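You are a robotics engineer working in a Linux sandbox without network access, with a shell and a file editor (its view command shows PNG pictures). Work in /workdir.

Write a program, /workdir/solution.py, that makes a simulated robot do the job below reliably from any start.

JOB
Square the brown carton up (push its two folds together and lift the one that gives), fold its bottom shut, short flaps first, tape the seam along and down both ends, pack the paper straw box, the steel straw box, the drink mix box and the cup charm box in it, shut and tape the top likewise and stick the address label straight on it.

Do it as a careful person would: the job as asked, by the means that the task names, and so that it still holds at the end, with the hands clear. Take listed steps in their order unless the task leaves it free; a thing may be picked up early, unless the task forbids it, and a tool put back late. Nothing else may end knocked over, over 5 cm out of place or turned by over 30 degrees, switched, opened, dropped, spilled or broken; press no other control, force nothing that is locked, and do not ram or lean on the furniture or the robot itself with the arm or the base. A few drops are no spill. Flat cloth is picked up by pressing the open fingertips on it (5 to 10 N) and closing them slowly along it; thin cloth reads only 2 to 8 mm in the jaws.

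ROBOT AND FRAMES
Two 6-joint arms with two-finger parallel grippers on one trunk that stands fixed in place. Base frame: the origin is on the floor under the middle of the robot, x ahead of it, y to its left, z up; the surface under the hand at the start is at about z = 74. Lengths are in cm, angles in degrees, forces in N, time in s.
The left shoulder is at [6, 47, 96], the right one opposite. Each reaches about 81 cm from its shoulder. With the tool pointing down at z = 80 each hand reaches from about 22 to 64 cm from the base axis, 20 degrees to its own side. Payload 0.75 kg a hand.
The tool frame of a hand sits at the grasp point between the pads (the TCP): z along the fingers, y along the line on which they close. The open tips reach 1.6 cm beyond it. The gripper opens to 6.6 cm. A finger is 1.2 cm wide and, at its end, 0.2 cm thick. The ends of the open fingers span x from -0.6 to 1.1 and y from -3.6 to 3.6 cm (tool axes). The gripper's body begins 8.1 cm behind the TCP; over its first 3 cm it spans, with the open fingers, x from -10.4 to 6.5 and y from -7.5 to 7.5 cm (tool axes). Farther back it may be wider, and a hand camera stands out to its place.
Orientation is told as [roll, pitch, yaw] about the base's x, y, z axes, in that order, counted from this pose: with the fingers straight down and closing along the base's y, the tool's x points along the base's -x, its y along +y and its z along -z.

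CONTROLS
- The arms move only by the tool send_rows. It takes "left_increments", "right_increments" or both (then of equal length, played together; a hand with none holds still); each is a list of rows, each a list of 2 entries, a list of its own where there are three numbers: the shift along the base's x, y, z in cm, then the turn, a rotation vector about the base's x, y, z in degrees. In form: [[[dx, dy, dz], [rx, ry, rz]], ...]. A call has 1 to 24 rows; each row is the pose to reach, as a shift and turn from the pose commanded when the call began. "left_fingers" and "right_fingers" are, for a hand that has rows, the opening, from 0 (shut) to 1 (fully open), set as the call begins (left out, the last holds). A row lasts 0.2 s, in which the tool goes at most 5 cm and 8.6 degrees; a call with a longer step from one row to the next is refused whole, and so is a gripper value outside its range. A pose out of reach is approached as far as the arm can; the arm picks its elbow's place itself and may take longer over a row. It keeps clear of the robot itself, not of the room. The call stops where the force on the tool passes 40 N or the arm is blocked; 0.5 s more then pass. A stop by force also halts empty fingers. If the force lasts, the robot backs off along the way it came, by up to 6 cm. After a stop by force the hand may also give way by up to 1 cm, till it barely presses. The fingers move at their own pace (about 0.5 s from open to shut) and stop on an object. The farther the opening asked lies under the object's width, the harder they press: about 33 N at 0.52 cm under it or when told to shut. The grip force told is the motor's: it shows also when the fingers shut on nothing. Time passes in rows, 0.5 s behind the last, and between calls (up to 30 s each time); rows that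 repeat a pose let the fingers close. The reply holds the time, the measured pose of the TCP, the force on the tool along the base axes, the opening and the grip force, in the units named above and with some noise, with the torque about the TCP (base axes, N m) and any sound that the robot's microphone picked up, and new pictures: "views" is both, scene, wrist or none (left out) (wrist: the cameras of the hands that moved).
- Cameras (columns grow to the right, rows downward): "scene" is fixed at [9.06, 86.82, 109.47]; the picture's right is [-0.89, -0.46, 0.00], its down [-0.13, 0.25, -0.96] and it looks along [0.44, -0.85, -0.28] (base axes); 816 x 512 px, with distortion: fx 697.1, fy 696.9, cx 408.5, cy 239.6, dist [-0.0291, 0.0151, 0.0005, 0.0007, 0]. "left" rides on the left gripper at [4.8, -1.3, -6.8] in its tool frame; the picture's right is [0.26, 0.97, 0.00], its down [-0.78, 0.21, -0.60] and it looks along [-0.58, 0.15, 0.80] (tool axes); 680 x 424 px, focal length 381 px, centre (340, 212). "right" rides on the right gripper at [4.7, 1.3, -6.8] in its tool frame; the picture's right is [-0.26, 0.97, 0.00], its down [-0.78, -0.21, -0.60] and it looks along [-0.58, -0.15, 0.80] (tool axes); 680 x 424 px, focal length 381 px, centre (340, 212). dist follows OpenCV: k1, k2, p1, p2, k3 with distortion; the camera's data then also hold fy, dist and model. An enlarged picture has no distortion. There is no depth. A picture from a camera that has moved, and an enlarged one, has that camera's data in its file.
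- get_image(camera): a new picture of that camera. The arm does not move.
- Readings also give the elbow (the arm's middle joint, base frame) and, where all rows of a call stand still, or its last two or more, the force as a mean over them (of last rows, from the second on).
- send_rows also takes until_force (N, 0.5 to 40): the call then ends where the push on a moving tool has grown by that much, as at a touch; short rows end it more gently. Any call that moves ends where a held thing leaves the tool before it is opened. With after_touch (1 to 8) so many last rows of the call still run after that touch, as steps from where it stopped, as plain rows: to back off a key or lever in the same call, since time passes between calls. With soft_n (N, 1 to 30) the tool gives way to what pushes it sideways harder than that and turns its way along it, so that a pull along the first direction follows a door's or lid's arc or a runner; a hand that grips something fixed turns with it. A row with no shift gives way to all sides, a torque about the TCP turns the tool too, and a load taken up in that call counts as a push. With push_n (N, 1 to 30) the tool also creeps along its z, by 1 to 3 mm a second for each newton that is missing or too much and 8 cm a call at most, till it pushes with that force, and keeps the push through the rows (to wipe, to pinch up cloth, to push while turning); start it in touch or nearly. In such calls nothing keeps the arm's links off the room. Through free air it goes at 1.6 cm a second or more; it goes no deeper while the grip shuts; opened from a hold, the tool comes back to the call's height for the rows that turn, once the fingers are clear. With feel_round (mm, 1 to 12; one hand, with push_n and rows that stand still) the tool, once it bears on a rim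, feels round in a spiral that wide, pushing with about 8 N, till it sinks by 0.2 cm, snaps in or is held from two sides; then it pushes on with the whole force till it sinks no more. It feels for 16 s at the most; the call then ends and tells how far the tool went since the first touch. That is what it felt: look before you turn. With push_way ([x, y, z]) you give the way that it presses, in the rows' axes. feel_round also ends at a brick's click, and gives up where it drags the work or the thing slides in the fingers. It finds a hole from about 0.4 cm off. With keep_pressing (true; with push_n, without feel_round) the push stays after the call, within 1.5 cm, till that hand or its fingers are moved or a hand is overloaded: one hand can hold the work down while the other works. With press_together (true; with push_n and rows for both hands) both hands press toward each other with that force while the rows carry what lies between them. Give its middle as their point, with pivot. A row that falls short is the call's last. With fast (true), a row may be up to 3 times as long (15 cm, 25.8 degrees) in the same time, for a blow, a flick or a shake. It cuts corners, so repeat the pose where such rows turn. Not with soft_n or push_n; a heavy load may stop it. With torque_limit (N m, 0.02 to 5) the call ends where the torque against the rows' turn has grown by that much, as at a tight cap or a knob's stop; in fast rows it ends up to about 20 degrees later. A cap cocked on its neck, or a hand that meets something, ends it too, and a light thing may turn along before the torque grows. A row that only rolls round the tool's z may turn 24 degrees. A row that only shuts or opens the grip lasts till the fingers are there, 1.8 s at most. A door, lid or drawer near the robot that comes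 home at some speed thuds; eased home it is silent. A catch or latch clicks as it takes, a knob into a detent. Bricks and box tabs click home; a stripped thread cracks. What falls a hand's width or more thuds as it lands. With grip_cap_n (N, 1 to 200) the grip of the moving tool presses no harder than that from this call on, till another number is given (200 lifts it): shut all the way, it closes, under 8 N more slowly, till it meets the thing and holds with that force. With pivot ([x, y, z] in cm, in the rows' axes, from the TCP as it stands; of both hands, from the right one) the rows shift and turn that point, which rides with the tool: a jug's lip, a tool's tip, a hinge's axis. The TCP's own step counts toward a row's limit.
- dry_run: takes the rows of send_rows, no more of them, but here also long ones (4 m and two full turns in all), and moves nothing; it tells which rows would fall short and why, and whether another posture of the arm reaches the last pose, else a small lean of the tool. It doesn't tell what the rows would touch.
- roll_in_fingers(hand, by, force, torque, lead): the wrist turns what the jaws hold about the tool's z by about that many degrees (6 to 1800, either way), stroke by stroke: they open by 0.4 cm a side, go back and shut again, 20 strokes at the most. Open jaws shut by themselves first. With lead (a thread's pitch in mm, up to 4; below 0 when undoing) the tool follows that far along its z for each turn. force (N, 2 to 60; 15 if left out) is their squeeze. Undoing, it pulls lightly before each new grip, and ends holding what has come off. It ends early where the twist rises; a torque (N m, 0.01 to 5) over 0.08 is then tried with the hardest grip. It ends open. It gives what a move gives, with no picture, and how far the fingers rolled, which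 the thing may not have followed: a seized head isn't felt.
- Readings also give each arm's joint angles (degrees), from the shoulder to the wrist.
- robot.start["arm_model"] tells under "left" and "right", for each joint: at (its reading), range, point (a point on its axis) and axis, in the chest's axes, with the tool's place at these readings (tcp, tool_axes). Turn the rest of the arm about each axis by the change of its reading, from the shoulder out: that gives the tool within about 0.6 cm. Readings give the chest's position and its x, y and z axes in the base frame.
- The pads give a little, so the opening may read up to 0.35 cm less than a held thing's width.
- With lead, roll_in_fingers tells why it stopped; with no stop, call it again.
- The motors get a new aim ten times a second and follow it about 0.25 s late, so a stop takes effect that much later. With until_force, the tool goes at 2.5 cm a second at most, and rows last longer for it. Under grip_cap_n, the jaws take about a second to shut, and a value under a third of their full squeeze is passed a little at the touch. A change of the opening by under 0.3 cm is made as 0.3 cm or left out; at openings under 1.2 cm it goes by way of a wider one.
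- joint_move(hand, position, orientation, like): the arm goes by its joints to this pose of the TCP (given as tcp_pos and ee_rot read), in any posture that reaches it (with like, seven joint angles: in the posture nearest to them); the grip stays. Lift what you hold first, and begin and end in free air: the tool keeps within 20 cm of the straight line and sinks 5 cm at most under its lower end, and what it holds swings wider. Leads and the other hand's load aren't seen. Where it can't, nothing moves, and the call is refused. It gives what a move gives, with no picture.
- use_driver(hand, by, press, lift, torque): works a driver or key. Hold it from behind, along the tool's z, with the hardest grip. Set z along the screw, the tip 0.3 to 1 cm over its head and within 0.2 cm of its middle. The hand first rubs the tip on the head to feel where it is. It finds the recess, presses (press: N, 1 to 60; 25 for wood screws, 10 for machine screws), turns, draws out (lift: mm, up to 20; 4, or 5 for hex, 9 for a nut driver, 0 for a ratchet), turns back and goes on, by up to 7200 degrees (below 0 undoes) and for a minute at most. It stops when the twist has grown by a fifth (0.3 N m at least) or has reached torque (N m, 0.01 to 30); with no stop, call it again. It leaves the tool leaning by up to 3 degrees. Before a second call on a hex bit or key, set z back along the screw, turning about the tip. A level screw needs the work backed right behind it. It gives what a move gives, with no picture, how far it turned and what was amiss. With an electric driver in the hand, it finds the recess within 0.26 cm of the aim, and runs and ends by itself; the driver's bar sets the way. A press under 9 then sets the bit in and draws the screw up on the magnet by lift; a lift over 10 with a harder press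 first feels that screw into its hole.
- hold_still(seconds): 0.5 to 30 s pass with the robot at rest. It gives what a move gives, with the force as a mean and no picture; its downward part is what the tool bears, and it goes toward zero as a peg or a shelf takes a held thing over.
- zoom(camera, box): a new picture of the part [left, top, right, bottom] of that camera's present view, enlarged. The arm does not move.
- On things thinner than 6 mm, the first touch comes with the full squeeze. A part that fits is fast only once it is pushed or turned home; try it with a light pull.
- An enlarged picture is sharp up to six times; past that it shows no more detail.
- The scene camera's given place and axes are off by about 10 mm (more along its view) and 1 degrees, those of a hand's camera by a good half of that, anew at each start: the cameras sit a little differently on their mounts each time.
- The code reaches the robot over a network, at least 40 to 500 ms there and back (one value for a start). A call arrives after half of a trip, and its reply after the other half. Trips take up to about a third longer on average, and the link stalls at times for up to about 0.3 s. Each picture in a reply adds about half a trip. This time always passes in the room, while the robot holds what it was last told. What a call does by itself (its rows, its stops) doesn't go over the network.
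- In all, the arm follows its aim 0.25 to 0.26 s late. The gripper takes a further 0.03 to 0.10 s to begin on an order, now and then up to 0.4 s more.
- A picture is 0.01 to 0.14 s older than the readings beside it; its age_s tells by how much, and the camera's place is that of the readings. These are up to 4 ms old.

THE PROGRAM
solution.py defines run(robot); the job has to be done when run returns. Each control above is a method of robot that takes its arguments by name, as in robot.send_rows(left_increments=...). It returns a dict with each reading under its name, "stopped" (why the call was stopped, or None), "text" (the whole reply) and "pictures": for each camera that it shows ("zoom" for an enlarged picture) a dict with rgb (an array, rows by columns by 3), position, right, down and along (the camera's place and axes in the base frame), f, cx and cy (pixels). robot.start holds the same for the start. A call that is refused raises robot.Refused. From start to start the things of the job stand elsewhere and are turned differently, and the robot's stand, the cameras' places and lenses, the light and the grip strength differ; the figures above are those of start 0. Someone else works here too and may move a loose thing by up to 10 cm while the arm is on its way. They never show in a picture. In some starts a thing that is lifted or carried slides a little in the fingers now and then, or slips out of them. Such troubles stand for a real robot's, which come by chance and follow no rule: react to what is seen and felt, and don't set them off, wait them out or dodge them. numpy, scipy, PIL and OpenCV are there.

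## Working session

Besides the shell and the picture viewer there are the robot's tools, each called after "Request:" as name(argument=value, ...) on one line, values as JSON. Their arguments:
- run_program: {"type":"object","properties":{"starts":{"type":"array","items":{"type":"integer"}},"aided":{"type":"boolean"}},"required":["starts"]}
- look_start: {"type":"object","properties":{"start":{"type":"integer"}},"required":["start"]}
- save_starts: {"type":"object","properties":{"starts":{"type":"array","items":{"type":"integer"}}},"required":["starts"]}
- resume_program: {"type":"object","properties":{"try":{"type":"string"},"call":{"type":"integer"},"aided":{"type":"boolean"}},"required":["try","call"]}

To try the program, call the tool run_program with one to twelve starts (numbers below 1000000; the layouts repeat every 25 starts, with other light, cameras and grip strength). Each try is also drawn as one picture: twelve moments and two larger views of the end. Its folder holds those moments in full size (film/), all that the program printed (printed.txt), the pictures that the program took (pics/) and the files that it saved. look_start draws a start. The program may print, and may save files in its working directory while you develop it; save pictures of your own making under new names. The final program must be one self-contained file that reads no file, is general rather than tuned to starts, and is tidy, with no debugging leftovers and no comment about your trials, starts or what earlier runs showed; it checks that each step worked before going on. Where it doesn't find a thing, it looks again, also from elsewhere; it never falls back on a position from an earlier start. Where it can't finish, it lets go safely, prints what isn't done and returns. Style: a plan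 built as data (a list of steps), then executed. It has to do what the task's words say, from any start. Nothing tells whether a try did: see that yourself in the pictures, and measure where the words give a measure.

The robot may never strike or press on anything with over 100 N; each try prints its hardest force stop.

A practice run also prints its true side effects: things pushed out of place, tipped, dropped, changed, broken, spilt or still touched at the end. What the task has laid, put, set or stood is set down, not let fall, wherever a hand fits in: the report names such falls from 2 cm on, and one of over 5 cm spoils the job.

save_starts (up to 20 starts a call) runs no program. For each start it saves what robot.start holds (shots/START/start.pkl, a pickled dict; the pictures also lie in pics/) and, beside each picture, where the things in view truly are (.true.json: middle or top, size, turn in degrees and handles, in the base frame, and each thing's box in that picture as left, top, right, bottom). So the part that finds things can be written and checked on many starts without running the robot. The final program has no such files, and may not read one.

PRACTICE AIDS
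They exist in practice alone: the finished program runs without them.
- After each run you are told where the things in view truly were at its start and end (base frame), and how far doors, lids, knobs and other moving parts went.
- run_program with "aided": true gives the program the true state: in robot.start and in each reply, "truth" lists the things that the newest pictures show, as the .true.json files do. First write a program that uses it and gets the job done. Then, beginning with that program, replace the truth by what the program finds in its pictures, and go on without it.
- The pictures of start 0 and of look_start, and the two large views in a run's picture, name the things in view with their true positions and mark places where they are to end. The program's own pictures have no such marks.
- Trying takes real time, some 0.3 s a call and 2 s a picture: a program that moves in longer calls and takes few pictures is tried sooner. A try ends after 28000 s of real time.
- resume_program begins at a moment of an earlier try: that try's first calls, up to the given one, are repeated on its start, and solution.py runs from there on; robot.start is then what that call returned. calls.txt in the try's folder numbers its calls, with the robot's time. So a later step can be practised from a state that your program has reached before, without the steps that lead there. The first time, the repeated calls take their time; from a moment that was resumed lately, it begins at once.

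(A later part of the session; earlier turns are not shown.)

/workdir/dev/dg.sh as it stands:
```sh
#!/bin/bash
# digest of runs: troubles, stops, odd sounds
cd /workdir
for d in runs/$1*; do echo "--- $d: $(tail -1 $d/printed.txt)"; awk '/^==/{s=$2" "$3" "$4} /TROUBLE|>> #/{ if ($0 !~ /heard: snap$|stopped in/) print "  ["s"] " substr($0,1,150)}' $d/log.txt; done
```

Request:
run_program(starts=[101,102,103,104,105,107,108,110,111,113,114,115], aided=true)

```text
start 101: the program ran to its end; ended at 1508 s after 720 calls; force stops 0; side effects: none; picture: runs/104_start101/film.png
truly, at the start (base frame, cm): brown carton middle [49.0, 4.2, 74.2], turned -103.0 degrees; paper straw box middle [51.7, 44.8, 76.0], turned 5.0 degrees; brown carton inside top [44.9, 5.2, 81.3], turned -103.0 degrees; steel straw box middle [52.3, 37.6, 75.6], turned 5.0 degrees; drink mix box middle [58.1, 30.6, 76.2], turned 5.0 degrees; cup charm box middle [47.7, 29.8, 75.9], turned 5.0 degrees; address label middle [59.4, -27.0, 81.5], turned -90.0 degrees; brown carton back bottom flap middle [37.8, -7.6, 75.1], turned to 0.0 degrees (shut 90.0, open 0.0); brown carton right bottom flap middle [37.4, -11.1, 74.4], turned to -0.0 degrees (shut 90.0, open 0.0); brown carton back wall middle [46.0, -9.4, 75.1], turned to 178.0 degrees (shut 90.0, open 0.0); white goods tray middle [52.3, 37.5, 74.6], turned -85.0 degrees; brown carton front bottom flap middle [40.8, 6.1, 74.2], turned to 0.0 degrees (shut 90.0, open 0.0); brown carton left bottom flap middle [42.0, 9.4, 74.8], turned to 0.0 degrees (shut 90.0, open 0.0); brown carton back top flap middle [54.1, -11.3, 75.1], turned to 0.0 degrees (shut 90.0, open 0.0); brown carton left wall middle [49.8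, 7.7, 74.8], turned to 2.0 degrees (shut 90.0, open 0.0); brown carton front top flap middle [57.2, 2.4, 74.2], turned to 0.0 degrees (shut 90.0, open 0.0)
truly, at the end (base frame, cm): brown carton middle [46.6, -4.8, 79.0], turned -90.0 degrees; address label middle [36.3, -4.9, 84.0], turned -1.0 degrees; red tape gun middle [50.4, -43.2, 76.9], turned -4.0 degrees; white goods tray middle [52.3, 37.5, 74.6], turned -85.0 degrees; brown carton right top flap middle [39.4, -11.9, 83.4], turned to 90.0 degrees (shut 90.0, open 0.0); brown carton right wall middle [39.3, -15.5, 79.0], turned to 90.0 degrees (shut 90.0, open 0.0)
truly, parts that move: brown carton back bottom flap turns from 90 (shut) to 0 (open) degrees: 0 at the start, -1.2 to 90.3 on the way, 90 at the end; brown carton right bottom flap turns from 90 (shut) to 0 (open) degrees: -0 at the start, -0.1 to 132.9 on the way, 89.7 at the end; brown carton back wall turns from 90 (shut) to 0 (open) degrees: 178 at the start, 45 to 178 on the way, 90 at the end; brown carton front bottom flap turns from 90 (shut) to 0 (open) degrees: 0 at the start, 0 to 90.3 on the way, 90 at the end; brown carton left bottom flap turns from 90 (shut) to 0 (open) degrees: 0 at the start, 0 to 133 on the way, 89.7 at the end; brown carton back top flap turns from 90 (shut) to 0 (open) degrees: 0 at the start, -107.3 to 90.3 on the way, 90.3 at the end; brown carton left wall turns from 90 (shut) to 0 (open) degrees: 2 at the start, 2 to 91.7 on the way, 90 at the end; brown carton front top flap turns from 90 (shut) to 0 (open) degrees: 0 at the start, -100.7 to 90.3 on the way, 90.2 at the end
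The job is done.

start 102: the program ran to its end; ended at 1709 s after 799 calls; force stops 0; side effects: none; picture: runs/104_start102/film.png
truly, at the start (base frame, cm): brown carton middle [48.1, 3.2, 74.2], turned -87.0 degrees; paper straw box middle [46.5, 44.7, 76.0], turned 7.0 degrees; brown carton inside top [43.9, 2.9, 81.3], turned -87.0 degrees; steel straw box middle [47.4, 37.6, 75.6], turned 7.0 degrees; drink mix box middle [53.4, 30.9, 76.2], turned 7.0 degrees; cup charm box middle [43.1, 29.6, 75.9], turned 7.0 degrees; address label middle [58.0, -27.1, 81.5], turned -89.0 degrees; white goods tray middle [47.4, 37.5, 74.6], turned -83.0 degrees; brown carton back bottom flap middle [40.6, -11.3, 75.1], turned to 0.0 degrees (shut 90.0, open 0.0); brown carton front bottom flap middle [39.8, 2.7, 74.2], turned to 0.0 degrees (shut 90.0, open 0.0); brown carton left bottom flap middle [39.9, 6.2, 74.8], turned to 0.0 degrees (shut 90.0, open 0.0); brown carton right bottom flap middle [41.2, -14.8, 74.4], turned to -0.0 degrees (shut 90.0, open 0.0); brown carton back wall middle [48.9, -10.8, 75.1], turned to 178.0 degrees (shut 90.0, open 0.0); brown carton left wall middle [47.9, 6.7, 74.8], turned to 2.0 degrees (shut 90.0, open 0.0); brown carton right wall middle [49.2, -14.3, 74.4], turned to 2.0 degrees (shut 90.0, open 0.0); brown carton back top flap middle [57.3, -10.3, 75.1], turned to 0.0 degrees (shut 90.0, open 0.0)
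truly, at the end (base frame, cm): brown carton middle [45.5, -5.0, 79.0], turned -93.0 degrees; paper straw box middle [35.3, -5.1, 76.3], turned -93.0 degrees; address label middle [35.4, -4.8, 84.0], turned -2.0 degrees; white goods tray middle [47.4, 37.5, 74.6], turned -83.0 degrees; red tape gun middle [50.8, -43.7, 76.9], turned -9.0 degrees; brown carton right top flap middle [37.9, -12.1, 83.4], turned to 90.0 degrees (shut 90.0, open 0.0); brown carton right wall middle [37.8, -15.7, 79.0], turned to 87.4 degrees (shut 90.0, open 0.0)
truly, parts that move: brown carton back bottom flap turns from 90 (shut) to 0 (open) degrees: 0 at the start, -1.2 to 90.3 on the way, 90 at the end; brown carton front bottom flap turns from 90 (shut) to 0 (open) degrees: 0 at the start, 0 to 90.3 on the way, 90 at the end; brown carton left bottom flap turns from 90 (shut) to 0 (open) degrees: 0 at the start, 0 to 132.4 on the way, 89.7 at the end; brown carton right bottom flap turns from 90 (shut) to 0 (open) degrees: -0 at the start, -0.1 to 133.1 on the way, 89.7 at the end; brown carton back wall turns from 90 (shut) to 0 (open) degrees: 178 at the start, 45 to 178 on the way, 92.6 at the end; brown carton left wall turns from 90 (shut) to 0 (open) degrees: 2 at the start, 2 to 92.8 on the way, 87.4 at the end; brown carton right wall turns from 90 (shut) to 0 (open) degrees: 2 at the start, 2 to 135 on the way, 87.4 at the end; brown carton back top flap turns from 90 (shut) to 0 (open) degrees: 0 at the start, -106.6 to 90.3 on the way, 90.3 at the end
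The job is done.

start 103: the program ran to its end; ended at 1738 s after 719 calls; force stops 0; side effects: none; picture: runs/104_start103/film.png
truly, at the start (base frame, cm): brown carton middle [50.5, -6.6, 74.2], turned -79.0 degrees; paper straw box middle [49.5, 36.3, 76.0], turned -6.0 degrees; brown carton inside top [46.4, -7.4, 81.3], turned -79.0 degrees; steel straw box middle [48.8, 29.1, 75.6], turned -6.0 degrees; drink mix box middle [53.1, 21.2, 76.2], turned -6.0 degrees; cup charm box middle [42.8, 22.3, 75.9], turned -6.0 degrees; address label middle [59.2, -37.1, 81.5], turned -80.0 degrees; brown carton front bottom flap middle [42.3, -8.2, 74.2], turned to 0.0 degrees (shut 90.0, open 0.0); brown carton back bottom flap middle [45.1, -21.9, 75.1], turned to 0.0 degrees (shut 90.0, open 0.0); brown carton left bottom flap middle [42.0, -4.7, 74.8], turned to 0.0 degrees (shut 90.0, open 0.0); brown carton back wall middle [53.3, -20.3, 75.1], turned to 178.0 degrees (shut 90.0, open 0.0); brown carton left wall middle [49.8, -3.1, 74.8], turned to 2.0 degrees (shut 90.0, open 0.0); brown carton front top flap middle [58.7, -4.9, 74.2], turned to 0.0 degrees (shut 90.0, open 0.0); brown carton left top flap middle [57.6, -1.5, 74.8], turned to 0.0 degrees (shut 90.0, open 0.0); brown carton back top flap middle [61.5, -18.6, 75.1], turned to 0.0 degrees (shut 90.0, open 0.0); label feeder middle [61.8, -36.6, 77.7], turned -80.0 degrees
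truly, at the end (base frame, cm): brown carton middle [47.0, -11.9, 79.0], turned -90.0 degrees; cup charm box middle [36.7, -12.3, 79.4], turned -90.0 degrees; address label middle [36.9, -11.8, 84.0], turned 0.0 degrees; brown carton right top flap middle [39.8, -18.9, 83.4], turned to 89.9 degrees (shut 90.0, open 0.0); brown carton right wall middle [39.8, -22.5, 79.0], turned to 89.9 degrees (shut 90.0, open 0.0); red tape gun middle [50.7, -52.3, 76.9], turned 1.0 degrees; brown carton back top flap middle [36.2, -11.8, 83.8], turned to 90.3 degrees (shut 90.0, open 0.0); white goods tray middle [48.7, 29.0, 74.6], turned -96.0 degrees; brown carton front top flap middle [43.5, -11.8, 83.8], turned to 89.9 degrees (shut 90.0, open 0.0); brown carton back wall middle [32.7, -11.8, 79.0], turned to 90.1 degrees (shut 90.0, open 0.0)
truly, parts that move: brown carton front bottom flap turns from 90 (shut) to 0 (open) degrees: 0 at the start, -1.5 to 90.4 on the way, 90 at the end; brown carton back bottom flap turns from 90 (shut) to 0 (open) degrees: 0 at the start, -1.5 to 90.2 on the way, 90 at the end; brown carton left bottom flap turns from 90 (shut) to 0 (open) degrees: 0 at the start, 0 to 133.3 on the way, 89.7 at the end; brown carton back wall turns from 90 (shut) to 0 (open) degrees: 178 at the start, 45 to 178 on the way, 90.1 at the end; brown carton left wall turns from 90 (shut) to 0 (open) degrees: 2 at the start, 2 to 135 on the way, 89.9 at the end; brown carton front top flap turns from 90 (shut) to 0 (open) degrees: 0 at the start, -102.8 to 90.3 on the way, 89.9 at the end; brown carton left top flap turns from 90 (shut) to 0 (open) degrees: 0 at the start, -0.5 to 133.9 on the way, 89.9 at the end; brown carton back top flap turns from 90 (shut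) to 0 (open) degrees: 0 at the start, -106.9 to 90.3 on the way, 90.3 at the end
The job is done.

start 104: the program ran to its end; ended at 1242 s after 589 calls; force stops 0; side effects: none; picture: runs/104_start104/film.png
truly, at the start (base frame, cm): brown carton middle [49.1, -5.0, 74.2], turned -72.0 degrees; paper straw box middle [52.4, 35.8, 76.0], turned -2.0 degrees; brown carton inside top [45.0, -6.3, 81.3], turned -72.0 degrees; steel straw box middle [52.2, 28.6, 75.6], turned -2.0 degrees; drink mix box middle [57.1, 21.0, 76.2], turned -2.0 degrees; cup charm box middle [46.7, 21.4, 75.9], turned -2.0 degrees; address label middle [59.4, -37.0, 81.5], turned -90.0 degrees; white goods tray middle [52.2, 28.5, 74.6], turned -92.0 degrees; brown carton front bottom flap middle [41.1, -7.6, 74.2], turned to 0.0 degrees (shut 90.0, open 0.0); brown carton left bottom flap middle [40.4, -4.1, 74.8], turned to 0.0 degrees (shut 90.0, open 0.0); brown carton back bottom flap middle [45.3, -20.9, 75.1], turned to 0.0 degrees (shut 90.0, open 0.0); brown carton left wall middle [48.0, -1.7, 74.8], turned to 2.0 degrees (shut 90.0, open 0.0); brown carton back wall middle [53.3, -18.3, 75.1], turned to 178.0 degrees (shut 90.0, open 0.0); brown carton left top flap middle [55.6, 0.8, 74.8], turned to 0.0 degrees (shut 90.0, open 0.0); brown carton front top flap middle [57.0, -2.5, 74.2], turned to 0.0 degrees (shut 90.0, open 0.0); brown carton back top flap middle [61.3, -15.8, 75.1], turned to 0.0 degrees (shut 90.0, open 0.0)
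truly, at the end (base frame, cm): brown carton middle [45.8, 0.7, 79.0], turned -86.0 degrees; steel straw box middle [41.5, 0.2, 75.9], turned -86.0 degrees; drink mix box middle [41.9, 0.3, 78.9], turned -84.0 degrees; address label middle [59.4, -37.0, 81.5], turned -90.0 degrees
truly, parts that move: brown carton front bottom flap turns from 90 (shut) to 0 (open) degrees: 0 at the start, 0 to 90.3 on the way, 90 at the end; brown carton left bottom flap turns from 90 (shut) to 0 (open) degrees: 0 at the start, 0 to 132.7 on the way, 89.7 at the end; brown carton back bottom flap turns from 90 (shut) to 0 (open) degrees: 0 at the start, -1.4 to 90.3 on the way, 90 at the end; brown carton left wall turns from 90 (shut) to 0 (open) degrees: 2 at the start, 2 to 92.1 on the way, 89.3 at the end; brown carton back wall turns from 90 (shut) to 0 (open) degrees: 178 at the start, 45 to 178 on the way, 90.7 at the end; brown carton left top flap turns from 90 (shut) to 0 (open) degrees: 0 at the start, 0 to 132.7 on the way, 85.4 at the end; brown carton front top flap turns from 90 (shut) to 0 (open) degrees: 0 at the start, -105.2 to 75.2 on the way, 31.6 at the end; brown carton back top flap turns from 90 (shut) to 0 (open) degrees: 0 at the start, -106 to 72.4 on the way, 24.1 at the end
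Not done: fold the top shut; tape the top; stick the label on; press the label down.

start 105: the program ran to its end; ended at 1536 s after 712 calls; force stops 0; side effects: none; picture: runs/104_start105/film.png
truly, at the start (base frame, cm): brown carton middle [46.0, 8.9, 74.2], turned -86.0 degrees; paper straw box middle [42.1, 50.8, 76.0], turned 7.0 degrees; brown carton inside top [41.8, 8.6, 81.3], turned -86.0 degrees; steel straw box middle [42.9, 43.6, 75.6], turned 7.0 degrees; drink mix box middle [48.9, 36.9, 76.2], turned 7.0 degrees; cup charm box middle [38.6, 35.7, 75.9], turned 7.0 degrees; address label middle [54.1, -22.1, 81.5], turned -83.0 degrees; brown carton back bottom flap middle [38.7, -5.7, 75.1], turned to 0.0 degrees (shut 90.0, open 0.0); brown carton back wall middle [47.0, -5.1, 75.1], turned to 178.0 degrees (shut 90.0, open 0.0); white goods tray middle [42.9, 43.5, 74.6], turned -83.0 degrees; brown carton front bottom flap middle [37.6, 8.2, 74.2], turned to 0.0 degrees (shut 90.0, open 0.0); brown carton left bottom flap middle [37.7, 11.8, 74.8], turned to 0.0 degrees (shut 90.0, open 0.0); brown carton left wall middle [45.7, 12.4, 74.8], turned to 2.0 degrees (shut 90.0, open 0.0); brown carton back top flap middle [55.4, -4.4, 75.1], turned to 0.0 degrees (shut 90.0, open 0.0); brown carton front top flap middle [54.3, 9.5, 74.2], turned to 0.0 degrees (shut 90.0, open 0.0); brown carton left top flap middle [53.7, 13.0, 74.8], turned to 0.0 degrees (shut 90.0, open 0.0)
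truly, at the end (base frame, cm): brown carton middle [45.8, -0.1, 79.0], turned -90.0 degrees; cup charm box middle [35.4, -0.3, 79.4], turned -90.0 degrees; address label middle [35.9, -0.1, 84.0], turned 1.0 degrees; white goods tray middle [42.9, 43.5, 74.6], turned -83.0 degrees; red tape gun middle [45.6, -38.0, 76.9], turned 0.0 degrees
truly, parts that move: brown carton back bottom flap turns from 90 (shut) to 0 (open) degrees: 0 at the start, -1.3 to 90.3 on the way, 90 at the end; brown carton back wall turns from 90 (shut) to 0 (open) degrees: 178 at the start, 45 to 178 on the way, 90.5 at the end; brown carton front bottom flap turns from 90 (shut) to 0 (open) degrees: 0 at the start, 0 to 90.3 on the way, 90 at the end; brown carton left bottom flap turns from 90 (shut) to 0 (open) degrees: 0 at the start, 0 to 132.5 on the way, 89.7 at the end; brown carton left wall turns from 90 (shut) to 0 (open) degrees: 2 at the start, 2 to 135 on the way, 89.5 at the end; brown carton back top flap turns from 90 (shut) to 0 (open) degrees: 0 at the start, -107.3 to 90.3 on the way, 90.3 at the end; brown carton front top flap turns from 90 (shut) to 0 (open) degrees: 0 at the start, -102.3 to 90.3 on the way, 90.1 at the end; brown carton left top flap turns from 90 (shut) to 0 (open) degrees: 0 at the start, 0 to 133.3 on the way, 90 at the end
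The job is done.

start 107: the program ran to its end; ended at 1495 s after 713 calls; force stops 0; side effects: none; picture: runs/104_start107/film.png
truly, at the start (base frame, cm): brown carton middle [47.3, -5.5, 74.2], turned -83.0 degrees; paper straw box middle [47.1, 36.3, 76.0], turned 12.0 degrees; brown carton inside top [43.1, -6.0, 81.3], turned -83.0 degrees; steel straw box middle [48.6, 29.2, 75.6], turned 12.0 degrees; drink mix box middle [55.2, 23.1, 76.2], turned 12.0 degrees; cup charm box middle [45.1, 20.9, 75.9], turned 12.0 degrees; address label middle [58.3, -37.3, 81.5], turned -86.0 degrees; brown carton left bottom flap middle [39.0, -3.0, 74.8], turned to 0.0 degrees (shut 90.0, open 0.0); brown carton front bottom flap middle [39.0, -6.5, 74.2], turned to 0.0 degrees (shut 90.0, open 0.0); white goods tray middle [48.6, 29.1, 74.6], turned -78.0 degrees; brown carton back bottom flap middle [40.6, -20.4, 75.1], turned to 0.0 degrees (shut 90.0, open 0.0); brown carton left wall middle [46.9, -2.0, 74.8], turned to 2.0 degrees (shut 90.0, open 0.0); brown carton back wall middle [49.0, -19.4, 75.1], turned to 178.0 degrees (shut 90.0, open 0.0); brown carton left top flap middle [54.8, -1.1, 74.8], turned to 0.0 degrees (shut 90.0, open 0.0); brown carton front top flap middle [55.6, -4.5, 74.2], turned to 0.0 degrees (shut 90.0, open 0.0); brown carton back top flap middle [57.3, -18.4, 75.1], turned to 0.0 degrees (shut 90.0, open 0.0)
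truly, at the end (base frame, cm): brown carton middle [46.7, -11.8, 79.0], turned -89.0 degrees; address label middle [36.9, -12.0, 84.0], turned 1.0 degrees; brown carton right top flap middle [39.6, -19.0, 83.4], turned to 89.9 degrees (shut 90.0, open 0.0); brown carton right wall middle [39.7, -22.6, 79.0], turned to 89.7 degrees (shut 90.0, open 0.0); red tape gun middle [49.9, -54.4, 76.9], turned 8.0 degrees; brown carton back top flap middle [35.9, -11.9, 83.8], turned to 90.3 degrees (shut 90.0, open 0.0); white goods tray middle [48.6, 29.1, 74.6], turned -78.0 degrees; brown carton front top flap middle [43.1, -11.8, 83.8], turned to 90.0 degrees (shut 90.0, open 0.0); label feeder middle [60.9, -37.1, 77.7], turned -86.0 degrees; brown carton back wall middle [32.3, -12.0, 79.0], turned to 90.3 degrees (shut 90.0, open 0.0)
truly, parts that move: brown carton left bottom flap turns from 90 (shut) to 0 (open) degrees: 0 at the start, 0 to 133.4 on the way, 89.7 at the end; brown carton front bottom flap turns from 90 (shut) to 0 (open) degrees: 0 at the start, -1.5 to 90.4 on the way, 90 at the end; brown carton back bottom flap turns from 90 (shut) to 0 (open) degrees: 0 at the start, -1.5 to 90.1 on the way, 90 at the end; brown carton left wall turns from 90 (shut) to 0 (open) degrees: 2 at the start, 2 to 135 on the way, 89.7 at the end; brown carton back wall turns from 90 (shut) to 0 (open) degrees: 178 at the start, 45 to 178 on the way, 90.3 at the end; brown carton left top flap turns from 90 (shut) to 0 (open) degrees: 0 at the start, 0 to 132.6 on the way, 89.9 at the end; brown carton front top flap turns from 90 (shut) to 0 (open) degrees: 0 at the start, -103.6 to 90.3 on the way, 90 at the end; brown carton back top flap turns from 90 (shut)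 to 0 (open) degrees: 0 at the start, -107.8 to 90.3 on the way, 90.3 at the end
The job is done.

start 108: the program ran to its end; ended at 1588 s after 750 calls; force stops 0; side effects: none; picture: runs/104_start108/film.png
truly, at the start (base frame, cm): brown carton middle [47.1, -1.6, 74.2], turned -86.0 degrees; paper straw box middle [49.0, 39.4, 76.0], turned -8.0 degrees; brown carton inside top [42.9, -2.0, 81.3], turned -86.0 degrees; steel straw box middle [48.0, 32.3, 75.6], turned -8.0 degrees; drink mix box middle [52.2, 24.2, 76.2], turned -8.0 degrees; cup charm box middle [41.9, 25.7, 75.9], turned -8.0 degrees; address label middle [60.1, -32.2, 81.5], turned -89.0 degrees; brown carton back bottom flap middle [39.8, -16.2, 75.1], turned to 0.0 degrees (shut 90.0, open 0.0); brown carton back wall middle [48.1, -15.6, 75.1], turned to 178.0 degrees (shut 90.0, open 0.0); brown carton front bottom flap middle [38.7, -2.3, 74.2], turned to 0.0 degrees (shut 90.0, open 0.0); white goods tray middle [48.0, 32.2, 74.6], turned -98.0 degrees; brown carton left bottom flap middle [38.8, 1.3, 74.8], turned to 0.0 degrees (shut 90.0, open 0.0); brown carton back top flap middle [56.5, -15.0, 75.1], turned to 0.0 degrees (shut 90.0, open 0.0); brown carton left wall middle [46.8, 1.9, 74.8], turned to 2.0 degrees (shut 90.0, open 0.0); brown carton front top flap middle [55.4, -1.0, 74.2], turned to 0.0 degrees (shut 90.0, open 0.0); brown carton left top flap middle [54.8, 2.5, 74.8], turned to 0.0 degrees (shut 90.0, open 0.0)
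truly, at the end (base frame, cm): brown carton middle [47.2, -10.3, 79.0], turned -90.0 degrees; address label middle [37.1, -10.0, 84.0], turned 1.0 degrees; red tape gun middle [48.6, -48.5, 76.9], turned 1.0 degrees; brown carton right top flap middle [40.0, -17.4, 83.4], turned to 89.9 degrees (shut 90.0, open 0.0); brown carton right wall middle [40.0, -20.9, 79.0], turned to 89.9 degrees (shut 90.0, open 0.0); white goods tray middle [48.0, 32.2, 74.6], turned -98.0 degrees; brown carton back top flap middle [36.4, -10.2, 83.8], turned to 90.2 degrees (shut 90.0, open 0.0)
truly, parts that move: brown carton back bottom flap turns from 90 (shut) to 0 (open) degrees: 0 at the start, -1.4 to 90.3 on the way, 90 at the end; brown carton back wall turns from 90 (shut) to 0 (open) degrees: 178 at the start, 45 to 178 on the way, 90.1 at the end; brown carton front bottom flap turns from 90 (shut) to 0 (open) degrees: 0 at the start, -0.2 to 90.3 on the way, 90 at the end; brown carton left bottom flap turns from 90 (shut) to 0 (open) degrees: 0 at the start, 0 to 132.9 on the way, 89.7 at the end; brown carton back top flap turns from 90 (shut) to 0 (open) degrees: 0 at the start, -103.8 to 90.3 on the way, 90.2 at the end; brown carton left wall turns from 90 (shut) to 0 (open) degrees: 2 at the start, 2 to 135 on the way, 89.9 at the end; brown carton front top flap turns from 90 (shut) to 0 (open) degrees: 0 at the start, -100.5 to 90.3 on the way, 90 at the end; brown carton left top flap turns from 90 (shut) to 0 (open) degrees: 0 at the start, 0 to 133.9 on the way, 89.9 at the end
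The job is done.

start 110: the program ran to its end; ended at 1498 s after 733 calls; force stops 1, the hardest at 55 N; side effects: none; picture: runs/104_start110/film.png
truly, at the start (base frame, cm): brown carton middle [45.6, -1.7, 74.2], turned -81.0 degrees; paper straw box middle [44.1, 39.5, 76.0], turned -10.0 degrees; brown carton inside top [41.5, -2.3, 81.3], turned -81.0 degrees; steel straw box middle [42.8, 32.4, 75.6], turned -10.0 degrees; drink mix box middle [46.6, 24.2, 76.2], turned -10.0 degrees; cup charm box middle [36.3, 26.1, 75.9], turned -10.0 degrees; address label middle [54.3, -32.5, 81.5], turned -88.0 degrees; brown carton front bottom flap middle [37.3, -2.9, 74.2], turned to 0.0 degrees (shut 90.0, open 0.0); brown carton back bottom flap middle [39.4, -16.8, 75.1], turned to 0.0 degrees (shut 90.0, open 0.0); brown carton left bottom flap middle [37.2, 0.6, 74.8], turned to 0.0 degrees (shut 90.0, open 0.0); brown carton back wall middle [47.7, -15.5, 75.1], turned to 178.0 degrees (shut 90.0, open 0.0); brown carton left wall middle [45.1, 1.8, 74.8], turned to 2.0 degrees (shut 90.0, open 0.0); white goods tray middle [42.8, 32.3, 74.6], turned -100.0 degrees; brown carton front top flap middle [53.9, -0.4, 74.2], turned to 0.0 degrees (shut 90.0, open 0.0); brown carton left top flap middle [53.0, 3.0, 74.8], turned to 0.0 degrees (shut 90.0, open 0.0); brown carton back top flap middle [56.0, -14.2, 75.1], turned to 0.0 degrees (shut 90.0, open 0.0)
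truly, at the end (base frame, cm): brown carton middle [46.0, -10.5, 79.0], turned -90.0 degrees; address label middle [35.9, -10.6, 84.0], turned 0.0 degrees; red tape gun middle [42.3, -47.3, 76.9], turned 1.0 degrees; brown carton right top flap middle [38.9, -17.6, 83.4], turned to 89.9 degrees (shut 90.0, open 0.0); white goods tray middle [42.8, 32.3, 74.6], turned -100.0 degrees; brown carton right wall middle [38.9, -21.2, 79.0], turned to 89.8 degrees (shut 90.0, open 0.0); label feeder middle [56.9, -32.4, 77.7], turned -88.0 degrees; brown carton back top flap middle [35.2, -10.5, 83.8], turned to 90.2 degrees (shut 90.0, open 0.0)
truly, parts that move: brown carton front bottom flap turns from 90 (shut) to 0 (open) degrees: 0 at the start, -0.5 to 90.3 on the way, 90 at the end; brown carton back bottom flap turns from 90 (shut) to 0 (open) degrees: 0 at the start, -1.2 to 90.2 on the way, 90 at the end; brown carton left bottom flap turns from 90 (shut) to 0 (open) degrees: 0 at the start, 0 to 133.8 on the way, 89.7 at the end; brown carton back wall turns from 90 (shut) to 0 (open) degrees: 178 at the start, 45 to 178 on the way, 90.2 at the end; brown carton left wall turns from 90 (shut) to 0 (open) degrees: 2 at the start, 2 to 135 on the way, 89.8 at the end; brown carton front top flap turns from 90 (shut) to 0 (open) degrees: 0 at the start, -99.9 to 90.3 on the way, 89.8 at the end; brown carton left top flap turns from 90 (shut) to 0 (open) degrees: 0 at the start, 0 to 133.5 on the way, 89.9 at the end; brown carton back top flap turns from 90 (shut) to 0 (open) degrees: 0 at the start, -102.2 to 90.3 on the way, 90.2 at the end
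The job is done.

start 111: the program ran to its end; ended at 1473 s after 726 calls; force stops 0; side effects: none; picture: runs/104_start111/film.png
truly, at the start (base frame, cm): brown carton middle [44.8, -5.4, 74.2], turned -83.0 degrees; paper straw box middle [44.8, 35.1, 76.0], turned 10.0 degrees; brown carton inside top [40.6, -5.9, 81.3], turned -83.0 degrees; steel straw box middle [46.0, 28.0, 75.6], turned 10.0 degrees; drink mix box middle [52.4, 21.6, 76.2], turned 10.0 degrees; cup charm box middle [42.2, 19.8, 75.9], turned 10.0 degrees; address label middle [51.8, -36.9, 81.5], turned -84.0 degrees; white goods tray middle [46.0, 27.9, 74.6], turned -80.0 degrees; brown carton left bottom flap middle [36.5, -2.8, 74.8], turned to 0.0 degrees (shut 90.0, open 0.0); brown carton left wall middle [44.4, -1.9, 74.8], turned to 2.0 degrees (shut 90.0, open 0.0); brown carton front bottom flap middle [36.5, -6.4, 74.2], turned to 0.0 degrees (shut 90.0, open 0.0); brown carton left top flap middle [52.3, -0.9, 74.8], turned to 0.0 degrees (shut 90.0, open 0.0); brown carton back bottom flap middle [38.2, -20.3, 75.1], turned to 0.0 degrees (shut 90.0, open 0.0); brown carton front top flap middle [53.1, -4.3, 74.2], turned to 0.0 degrees (shut 90.0, open 0.0); brown carton back wall middle [46.5, -19.2, 75.1], turned to 178.0 degrees (shut 90.0, open 0.0); brown carton back top flap middle [54.8, -18.2, 75.1], turned to 0.0 degrees (shut 90.0, open 0.0)
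truly, at the end (base frame, cm): brown carton middle [44.7, -12.8, 79.0], turned -90.0 degrees; cup charm box middle [34.8, -13.0, 79.4], turned -89.0 degrees; address label middle [34.6, -13.0, 84.0], turned 1.0 degrees; red tape gun middle [44.1, -51.5, 76.9], turned -1.0 degrees; brown carton right top flap middle [37.5, -19.9, 83.4], turned to 89.9 degrees (shut 90.0, open 0.0); brown carton right wall middle [37.5, -23.5, 79.0], turned to 89.7 degrees (shut 90.0, open 0.0); label feeder middle [54.4, -36.7, 77.7], turned -84.0 degrees; brown carton back top flap middle [33.9, -12.8, 83.8], turned to 90.3 degrees (shut 90.0, open 0.0); white goods tray middle [46.0, 27.9, 74.6], turned -80.0 degrees; brown carton front top flap middle [41.2, -12.8, 83.8], turned to 90.1 degrees (shut 90.0, open 0.0); brown carton back wall middle [30.4, -12.8, 79.0], turned to 90.3 degrees (shut 90.0, open 0.0)
truly, parts that move: brown carton left bottom flap turns from 90 (shut) to 0 (open) degrees: 0 at the start, 0 to 133.3 on the way, 89.7 at the end; brown carton left wall turns from 90 (shut) to 0 (open) degrees: 2 at the start, 2 to 135 on the way, 89.7 at the end; brown carton front bottom flap turns from 90 (shut) to 0 (open) degrees: 0 at the start, -0.1 to 90.3 on the way, 90 at the end; brown carton left top flap turns from 90 (shut) to 0 (open) degrees: 0 at the start, 0 to 134.4 on the way, 89.9 at the end; brown carton back bottom flap turns from 90 (shut) to 0 (open) degrees: 0 at the start, -1.3 to 90.2 on the way, 90 at the end; brown carton front top flap turns from 90 (shut) to 0 (open) degrees: 0 at the start, -101.9 to 90.3 on the way, 90.1 at the end; brown carton back wall turns from 90 (shut) to 0 (open) degrees: 178 at the start, 45 to 178 on the way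, 90.3 at the end; brown carton back top flap turns from 90 (shut) to 0 (open) degrees: 0 at the start, -109.1 to 90.3 on the way, 90.3 at the end
The job is done.

start 113: the program ran to its end; ended at 1462 s after 708 calls; force stops 0; side effects: none; picture: runs/104_start113/film.png
truly, at the start (base frame, cm): brown carton middle [46.0, -6.5, 74.2], turned -75.0 degrees; paper straw box middle [42.8, 36.5, 76.0], turned -4.0 degrees; brown carton inside top [41.9, -7.6, 81.3], turned -75.0 degrees; steel straw box middle [42.4, 29.3, 75.6], turned -4.0 degrees; drink mix box middle [47.1, 21.6, 76.2], turned -4.0 degrees; cup charm box middle [36.7, 22.2, 75.9], turned -4.0 degrees; address label middle [52.9, -37.4, 81.5], turned -88.0 degrees; brown carton front bottom flap middle [37.9, -8.7, 74.2], turned to 0.0 degrees (shut 90.0, open 0.0); brown carton left bottom flap middle [37.3, -5.2, 74.8], turned to 0.0 degrees (shut 90.0, open 0.0); brown carton back bottom flap middle [41.5, -22.2, 75.1], turned to 0.0 degrees (shut 90.0, open 0.0); brown carton left wall middle [45.0, -3.1, 74.8], turned to 2.0 degrees (shut 90.0, open 0.0); brown carton back wall middle [49.6, -20.0, 75.1], turned to 178.0 degrees (shut 90.0, open 0.0); white goods tray middle [42.4, 29.2, 74.6], turned -94.0 degrees; brown carton left top flap middle [52.8, -1.1, 74.8], turned to 0.0 degrees (shut 90.0, open 0.0); brown carton front top flap middle [54.1, -4.4, 74.2], turned to 0.0 degrees (shut 90.0, open 0.0); brown carton back top flap middle [57.7, -17.9, 75.1], turned to 0.0 degrees (shut 90.0, open 0.0)
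truly, at the end (base frame, cm): brown carton middle [44.6, -11.7, 79.0], turned -89.0 degrees; address label middle [34.6, -11.7, 84.0], turned 0.0 degrees; red tape gun middle [44.9, -52.5, 76.9], turned -4.0 degrees; brown carton right top flap middle [37.6, -19.0, 83.4], turned to 90.0 degrees (shut 90.0, open 0.0); brown carton right wall middle [37.6, -22.5, 79.0], turned to 90.0 degrees (shut 90.0, open 0.0); label feeder middle [55.5, -37.3, 77.7], turned -88.0 degrees; white goods tray middle [42.4, 29.2, 74.6], turned -94.0 degrees; brown carton back top flap middle [33.8, -11.9, 83.8], turned to 90.3 degrees (shut 90.0, open 0.0); brown carton front top flap middle [41.1, -11.8, 83.8], turned to 90.2 degrees (shut 90.0, open 0.0); brown carton back wall middle [30.3, -12.0, 79.0], turned to 90.0 degrees (shut 90.0, open 0.0)
truly, parts that move: brown carton front bottom flap turns from 90 (shut) to 0 (open) degrees: 0 at the start, 0 to 90.3 on the way, 90 at the end; brown carton left bottom flap turns from 90 (shut) to 0 (open) degrees: 0 at the start, 0 to 132.7 on the way, 89.7 at the end; brown carton back bottom flap turns from 90 (shut) to 0 (open) degrees: 0 at the start, -1.3 to 90.3 on the way, 90 at the end; brown carton left wall turns from 90 (shut) to 0 (open) degrees: 2 at the start, 2 to 93 on the way, 90 at the end; brown carton back wall turns from 90 (shut) to 0 (open) degrees: 178 at the start, 45 to 178 on the way, 90 at the end; brown carton left top flap turns from 90 (shut) to 0 (open) degrees: 0 at the start, 0 to 133.7 on the way, 90 at the end; brown carton front top flap turns from 90 (shut) to 0 (open) degrees: 0 at the start, -97.2 to 90.3 on the way, 90.2 at the end; brown carton back top flap turns from 90 (shut) to 0 (open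) degrees: 0 at the start, -109.8 to 90.3 on the way, 90.3 at the end
The job is done.

start 114: the program ran to its end; ended at 719 s after 349 calls; force stops 0; side effects: none; picture: runs/104_start114/film.png
truly, at the start (base frame, cm): brown carton middle [42.7, 4.5, 74.2], turned -95.0 degrees; paper straw box middle [44.3, 45.8, 76.0], turned -13.0 degrees; brown carton inside top [38.5, 4.8, 81.3], turned -95.0 degrees; steel straw box middle [42.7, 38.8, 75.6], turned -13.0 degrees; drink mix box middle [46.1, 30.5, 76.2], turned -13.0 degrees; cup charm box middle [36.0, 32.7, 75.9], turned -13.0 degrees; address label middle [54.4, -27.0, 81.5], turned -90.0 degrees; brown carton back bottom flap middle [33.1, -8.7, 75.1], turned to 0.0 degrees (shut 90.0, open 0.0); brown carton back wall middle [41.4, -9.5, 75.1], turned to 178.0 degrees (shut 90.0, open 0.0); brown carton right bottom flap middle [33.1, -12.3, 74.4], turned to -0.0 degrees (shut 90.0, open 0.0); brown carton front bottom flap middle [34.3, 5.2, 74.2], turned to 0.0 degrees (shut 90.0, open 0.0); brown carton right wall middle [41.1, -13.0, 74.4], turned to 2.0 degrees (shut 90.0, open 0.0); brown carton left bottom flap middle [35.0, 8.7, 74.8], turned to 0.0 degrees (shut 90.0, open 0.0); brown carton left wall middle [43.0, 8.0, 74.8], turned to 2.0 degrees (shut 90.0, open 0.0); brown carton back top flap middle [49.8, -10.2, 75.1], turned to 0.0 degrees (shut 90.0, open 0.0); brown carton right top flap middle [49.1, -13.7, 74.4], turned to -0.0 degrees (shut 90.0, open 0.0)
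truly, at the end (base frame, cm): brown carton middle [25.1, -18.9, 85.9], turned -136.0 degrees; paper straw box middle [44.3, 45.8, 76.0], turned -13.0 degrees; brown carton inside top [30.1, -24.0, 90.1], turned -136.0 degrees; steel straw box middle [42.7, 38.8, 75.6], turned -13.0 degrees; drink mix box middle [44.2, 32.8, 76.2], turned -12.0 degrees; cup charm box middle [36.0, 32.7, 75.9], turned -13.0 degrees; address label middle [54.4, -27.0, 81.5], turned -90.0 degrees; brown carton right bottom flap middle [25.0, -29.0, 90.3], turned to 90.0 degrees (shut 90.0, open 0.0); brown carton back bottom flap middle [32.6, -26.6, 90.7], turned to 90.2 degrees (shut 90.0, open 0.0); brown carton right wall middle [22.5, -31.5, 85.9], turned to 89.8 degrees (shut 90.0, open 0.0); brown carton back wall middle [35.1, -29.1, 85.9], turned to 90.2 degrees (shut 90.0, open 0.0); brown carton front bottom flap middle [27.6, -21.4, 90.7], turned to 90.3 degrees (shut 90.0, open 0.0); brown carton left bottom flap middle [35.2, -19.0, 90.3], turned to 90.0 degrees (shut 90.0, open 0.0); brown carton right top flap middle [22.4, -31.5, 77.9], turned to 0.0 degrees (shut 90.0, open 0.0); brown carton back top flap middle [35.1, -29.1, 77.5], turned to 0.5 degrees (shut 90.0, open 0.0); red tape gun middle [46.1, -43.3, 76.9], turned 2.0 degrees
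truly, parts that move: brown carton back bottom flap turns from 90 (shut) to 0 (open) degrees: 0 at the start, -1.2 to 90.3 on the way, 90.2 at the end; brown carton back wall turns from 90 (shut) to 0 (open) degrees: 178 at the start, 45 to 178 on the way, 90.2 at the end; brown carton right bottom flap turns from 90 (shut) to 0 (open) degrees: -0 at the start, -0.1 to 133.3 on the way, 90 at the end; brown carton front bottom flap turns from 90 (shut) to 0 (open) degrees: 0 at the start, -0.3 to 90.4 on the way, 90.3 at the end; brown carton right wall turns from 90 (shut) to 0 (open) degrees: 2 at the start, 2 to 135 on the way, 89.8 at the end; brown carton left bottom flap turns from 90 (shut) to 0 (open) degrees: 0 at the start, 0 to 133.7 on the way, 90 at the end; brown carton left wall turns from 90 (shut) to 0 (open) degrees: 2 at the start, 2 to 92.6 on the way, 89.8 at the end; brown carton back top flap turns from 90 (shut) to 0 (open) degrees: 0 at the start, -1.6 to 0.7 on the way, 0.5 at the end
Not done: tape the bottom; turn it over; spread its top flaps; pack the paper straw box; pack the steel straw box; pack the drink mix box; pack the cup charm box; fold the top shut; tape the top; stick the label on; press the label down.

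start 115: the program ran to its end; ended at 1269 s after 623 calls; force stops 1, the hardest at 41 N; side effects: none; picture: runs/104_start115/film.png
truly, at the start (base frame, cm): brown carton middle [47.8, -6.8, 74.2], turned -112.0 degrees; paper straw box middle [50.1, 35.1, 76.0], turned 10.0 degrees; brown carton inside top [43.9, -5.2, 81.3], turned -112.0 degrees; steel straw box middle [51.3, 28.0, 75.6], turned 10.0 degrees; drink mix box middle [57.7, 21.6, 76.2], turned 10.0 degrees; cup charm box middle [47.5, 19.8, 75.9], turned 10.0 degrees; address label middle [58.6, -36.4, 81.5], turned -87.0 degrees; brown carton back bottom flap middle [34.7, -16.5, 75.1], turned to 0.0 degrees (shut 90.0, open 0.0); brown carton right bottom flap middle [33.7, -19.9, 74.4], turned to -0.0 degrees (shut 90.0, open 0.0); brown carton back wall middle [42.4, -19.7, 75.1], turned to 178.0 degrees (shut 90.0, open 0.0); brown carton front bottom flap middle [40.0, -3.6, 74.2], turned to 0.0 degrees (shut 90.0, open 0.0); brown carton left bottom flap middle [41.8, -0.5, 74.8], turned to 0.0 degrees (shut 90.0, open 0.0); brown carton left wall middle [49.1, -3.5, 74.8], turned to 2.0 degrees (shut 90.0, open 0.0); brown carton back top flap middle [50.2, -22.9, 75.1], turned to 0.0 degrees (shut 90.0, open 0.0); brown carton front top flap middle [55.5, -10.0, 74.2], turned to 0.0 degrees (shut 90.0, open 0.0); white goods tray middle [51.3, 27.9, 74.6], turned -80.0 degrees
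truly, at the end (base frame, cm): brown carton middle [47.0, 0.4, 79.0], turned -87.0 degrees; steel straw box middle [42.6, 0.2, 75.9], turned -86.0 degrees; drink mix box middle [43.0, 0.5, 78.9], turned -85.0 degrees; cup charm box middle [36.7, 0.1, 79.4], turned -86.0 degrees; address label middle [58.6, -36.4, 81.5], turned -87.0 degrees
truly, parts that move: brown carton back bottom flap turns from 90 (shut) to 0 (open) degrees: 0 at the start, -1.3 to 90.2 on the way, 90 at the end; brown carton right bottom flap turns from 90 (shut) to 0 (open) degrees: -0 at the start, -0.1 to 132.8 on the way, 89.7 at the end; brown carton back wall turns from 90 (shut) to 0 (open) degrees: 178 at the start, 45 to 178 on the way, 90.4 at the end; brown carton front bottom flap turns from 90 (shut) to 0 (open) degrees: 0 at the start, -0.1 to 90.3 on the way, 90 at the end; brown carton left bottom flap turns from 90 (shut) to 0 (open) degrees: 0 at the start, 0 to 132.9 on the way, 89.7 at the end; brown carton left wall turns from 90 (shut) to 0 (open) degrees: 2 at the start, 2 to 92.1 on the way, 89.6 at the end; brown carton back top flap turns from 90 (shut) to 0 (open) degrees: 0 at the start, -101.1 to 73.1 on the way, 26.9 at the end; brown carton front top flap turns from 90 (shut) to 0 (open) degrees: 0 at the start, -100.6 to 76.2 on the way, 34.1 at the end
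Not done: fold the top shut; tape the top; stick the label on; press the label down.
```

```bash
cd /workdir; dev/dg.sh 104 | cut -c1-150; ls runs/104*/x*.jpg | sed 's#runs/104_##' | tr '\n' ' '
```

```text
--- runs/104_start101: The job is done.
--- runs/104_start102: The job is done.
  [pack cup charm] TROUBLE #431 the cup charm box is not between the fingers
  [fold_long_flaps top #477]    >> #498 right hand out of reach, approached as far as the arm can: row 2 (row 2: the arm would meet the robot's body; 
  [fold_long_flaps top #477]    >> #499 right hand out of reach, approached as far as the arm can: row 1 (row 1: the arm would meet the robot's body; 
  [fold_long_flaps top #477]    >> #500 right hand out of reach, approached as far as the arm can: row 1 (row 1: the arm would meet the robot's body; 
  [fold_long_flaps top #477]    >> #501 right hand out of reach, approached as far as the arm can: row 1 (row 1: the arm would meet the robot's body; 
  [fold_long_flaps top #477]    >> #502 right hand out of reach, approached as far as the arm can: row 1 (row 1: the arm would meet the robot's body; 
  [fold_long_flaps top #477] TROUBLE #502 a long flap is not between the fingers
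  [fold_long_flaps top #477]    >> #505 heard: thud
--- runs/104_start103: The job is done.
  [tape_seam #576 cpu=60]    >> #597 heard: snap, rip
  [tape_seam #576 cpu=60]    >> #598 heard: snap, rip
--- runs/104_start104: Not done: fold the top shut; tape the top; stick the label on; press the label down.
  [crease_long_flaps top #514] TROUBLE #516 it found no way there; nothing moved
  [crease_long_flaps top #514]    >> #520 left hand out of reach, approached as far as the arm can: row 5 (row 5: joint 4 at its end (1 is at the shou
  [crease_long_flaps top #525]    >> #530 left hand out of reach, approached as far as the arm can: row 3 (row 3: joint 6 at its end (1 is at the shou
  [crease_long_flaps top #525]    >> #531 left hand out of reach, approached as far as the arm can: row 1 (row 1: joint 6 at its end (1 is at the shou
  [crease_long_flaps top #525] TROUBLE #551 the long flaps spring back too far
  [crease_long_flaps top #558]    >> #568 left hand out of reach, approached as far as the arm can: row 11 (row 11: joint 4 at its end (1 is at the sh
  [crease_long_flaps top #558]    >> #578 left hand out of reach, approached as far as the arm can: row 2 (row 2: joint 6 at its end (1 is at the shou
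  [crease_long_flaps top #558] TROUBLE #584 the long flaps spring back too far
  [crease_long_flaps top #558]    >> #588 left hand out of reach, approached as far as the arm can: row 11 (row 11: joint 5 at its end (1 is at the sh
--- runs/104_start105: The job is done.
--- runs/104_start107: The job is done.
--- runs/104_start108: The job is done.
--- runs/104_start110: The job is done.
  [tape_seam #587 cpu=64]    >> #608 heard: snap, rip
--- runs/104_start111: The job is done.
--- runs/104_start113: The job is done.
--- runs/104_start114: Not done: tape the bottom; turn it over; spread its top flaps; pack the paper straw box; pack the steel straw box; pack the dri
  [check_tape #309 cpu=33] TROUBLE #334 the tape does not cover the seam and both ends
  [check_tape #309 cpu=33] TROUBLE #339 the right hand cannot get to look there
  [check_tape #309 cpu=33] TROUBLE #344 the right hand cannot get to look there
--- runs/104_start115: Not done: fold the top shut; tape the top; stick the label on; press the label down.
  [crease_long_flaps top #540] TROUBLE #542 it found no way there; nothing moved
  [crease_long_flaps top #540]    >> #552 left hand out of reach, approached as far as the arm can: row 2 (row 2: joint 4 at its end (1 is at the shou
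  [crease_long_flaps top #540]    >> #556 left hand out of reach, approached as far as the arm can: row 4 (row 4: joint 5 at its end (1 is at the shou
  [crease_long_flaps top #559]    >> #560 left hand out of reach, approached as far as the arm can: row 15 (row 15: joint 6 at its end (1 is at the sh
  [crease_long_flaps top #559]    >> #564 left hand out of reach, approached as far as the arm can: row 2 (row 2: joint 6 at its end (1 is at the shou
  [crease_long_flaps top #559]    >> #565 left hand out of reach, approached as far as the arm can: row 2 (row 2: joint 6 at its end (1 is at the shou
  [crease_long_flaps top #559]    >> #569 left hand out of reach, approached as far as the arm can: row 7 (row 7: joint 5 at its end (1 is at the shou
  [crease_long_flaps top #559]    >> #573 left hand out of reach, approached as far as the arm can: row 8 (row 8: joint 6 at its end (1 is at the shou
  [crease_long_flaps top #559]    >> #577 left hand out of reach, approached as far as the arm can: row 2 (row 2: joint 6 at its end (1 is at the shou
  [crease_long_flaps top #559]    >> #578 left hand out of reach, approached as far as the arm can: row 1 (row 1: joint 6 at its end (1 is at the shou
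  [crease_long_flaps top #559]    >> #580 right hand out of reach, approached as far as the arm can: row 10 (row 10: the arm is stretched; short by 0.
  [crease_long_flaps top #559]    >> #582 left hand out of reach, approached as far as the arm can: row 3 (row 3: joint 5 at its end (1 is at the shou
  [crease_long_flaps top #559] TROUBLE #585 the long flaps spring back too far
  [crease_long_flaps top #592]    >> #593 left hand out of reach, approached as far as the arm can: row 5 (row 5: joint 5, 6 at its end (1 is at the s
  [crease_long_flaps top #592]    >> #597 left hand out of reach, approached as far as the arm can: row 1 (row 1: joint 6 at its end (1 is at the shou
  [crease_long_flaps top #592]    >> #598 left hand out of reach, approached as far as the arm can: row 1 (row 1: joint 6 at its end (1 is at the shou
  [crease_long_flaps top #592]    >> #599 left hand out of reach, approached as far as the arm can: row 3 (row 3: joint 6 at its end (1 is at the shou
  [crease_long_flaps top #592]    >> #600 left hand out of reach, approached as far as the arm can: row 7 (row 7: joint 5 at its end (1 is at the shou
  [crease_long_flaps top #592]    >> #601 left hand out of reach, approached as far as the arm can: row 1 (row 1: joint 5 at its end (1 is at the shou
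  [crease_long_flaps top #592]    >> #602 left hand out of reach, approached as far as the arm can: row 2 (row 2: joint 5 at its end (1 is at the shou
  [crease_long_flaps top #592]    >> #604 right hand out of reach, approached as far as the arm can: row 8 (row 8: joint 5 at its end (1 is at the sho
  [crease_long_flaps top #592]    >> #606 left hand out of reach, approached as far as the arm can: row 3 (row 3: joint 5, 6 at its end (1 is at the s
  [crease_long_flaps top #592]    >> #610 left hand out of reach, approached as far as the arm can: row 1 (row 1: joint 5, 6 at its end (1 is at the s
  [crease_long_flaps top #592]    >> #611 left hand out of reach, approached as far as the arm can: row 1 (row 1: joint 5, 6 at its end (1 is at the s
  [crease_long_flaps top #592]    >> #612 left hand out of reach, approached as far as the arm can: row 2 (row 2: joint 5, 6 at its end (1 is at the s
  [crease_long_flaps top #592]    >> #613 left hand out of reach, approached as far as the arm can: row 4 (row 4: joint 5 at its end (1 is at the shou
  [crease_long_flaps top #592]    >> #614 left hand out of reach, approached as far as the arm can: row 1 (row 1: joint 5 at its end (1 is at the shou
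  [crease_long_flaps top #592]    >> #614 right hand out of reach, approached as far as the arm can: row 1 (row 1: joint 5 at its end (1 is at the sho
  [crease_long_flaps top #592]    >> #615 left hand out of reach, approached as far as the arm can: row 2 (row 2: joint 5 at its end (1 is at the shou
  [crease_long_flaps top #592]    >> #617 right hand out of reach, approached as far as the arm can: row 2 (row 2: joint 5 at its end (1 is at the sho
  [crease_long_flaps top #592] TROUBLE #618 the long flaps spring back too far
start102/x0432_trouble.jpg start102/x0503_trouble.jpg start104/x0517_trouble.jpg start104/x0552_trouble.jpg start104/x0585_trouble.jpg start108/x0383_trouble.jpg start110/x0312_trouble.jpg start114/x0335_trouble.jpg start114/x0340_trouble.jpg start114/x0345_trouble.jpg start115/x0063_trouble.jpg start115/x0543_trouble.jpg start115/x0586_trouble.jpg start115/x0619_trouble.jpg 
```

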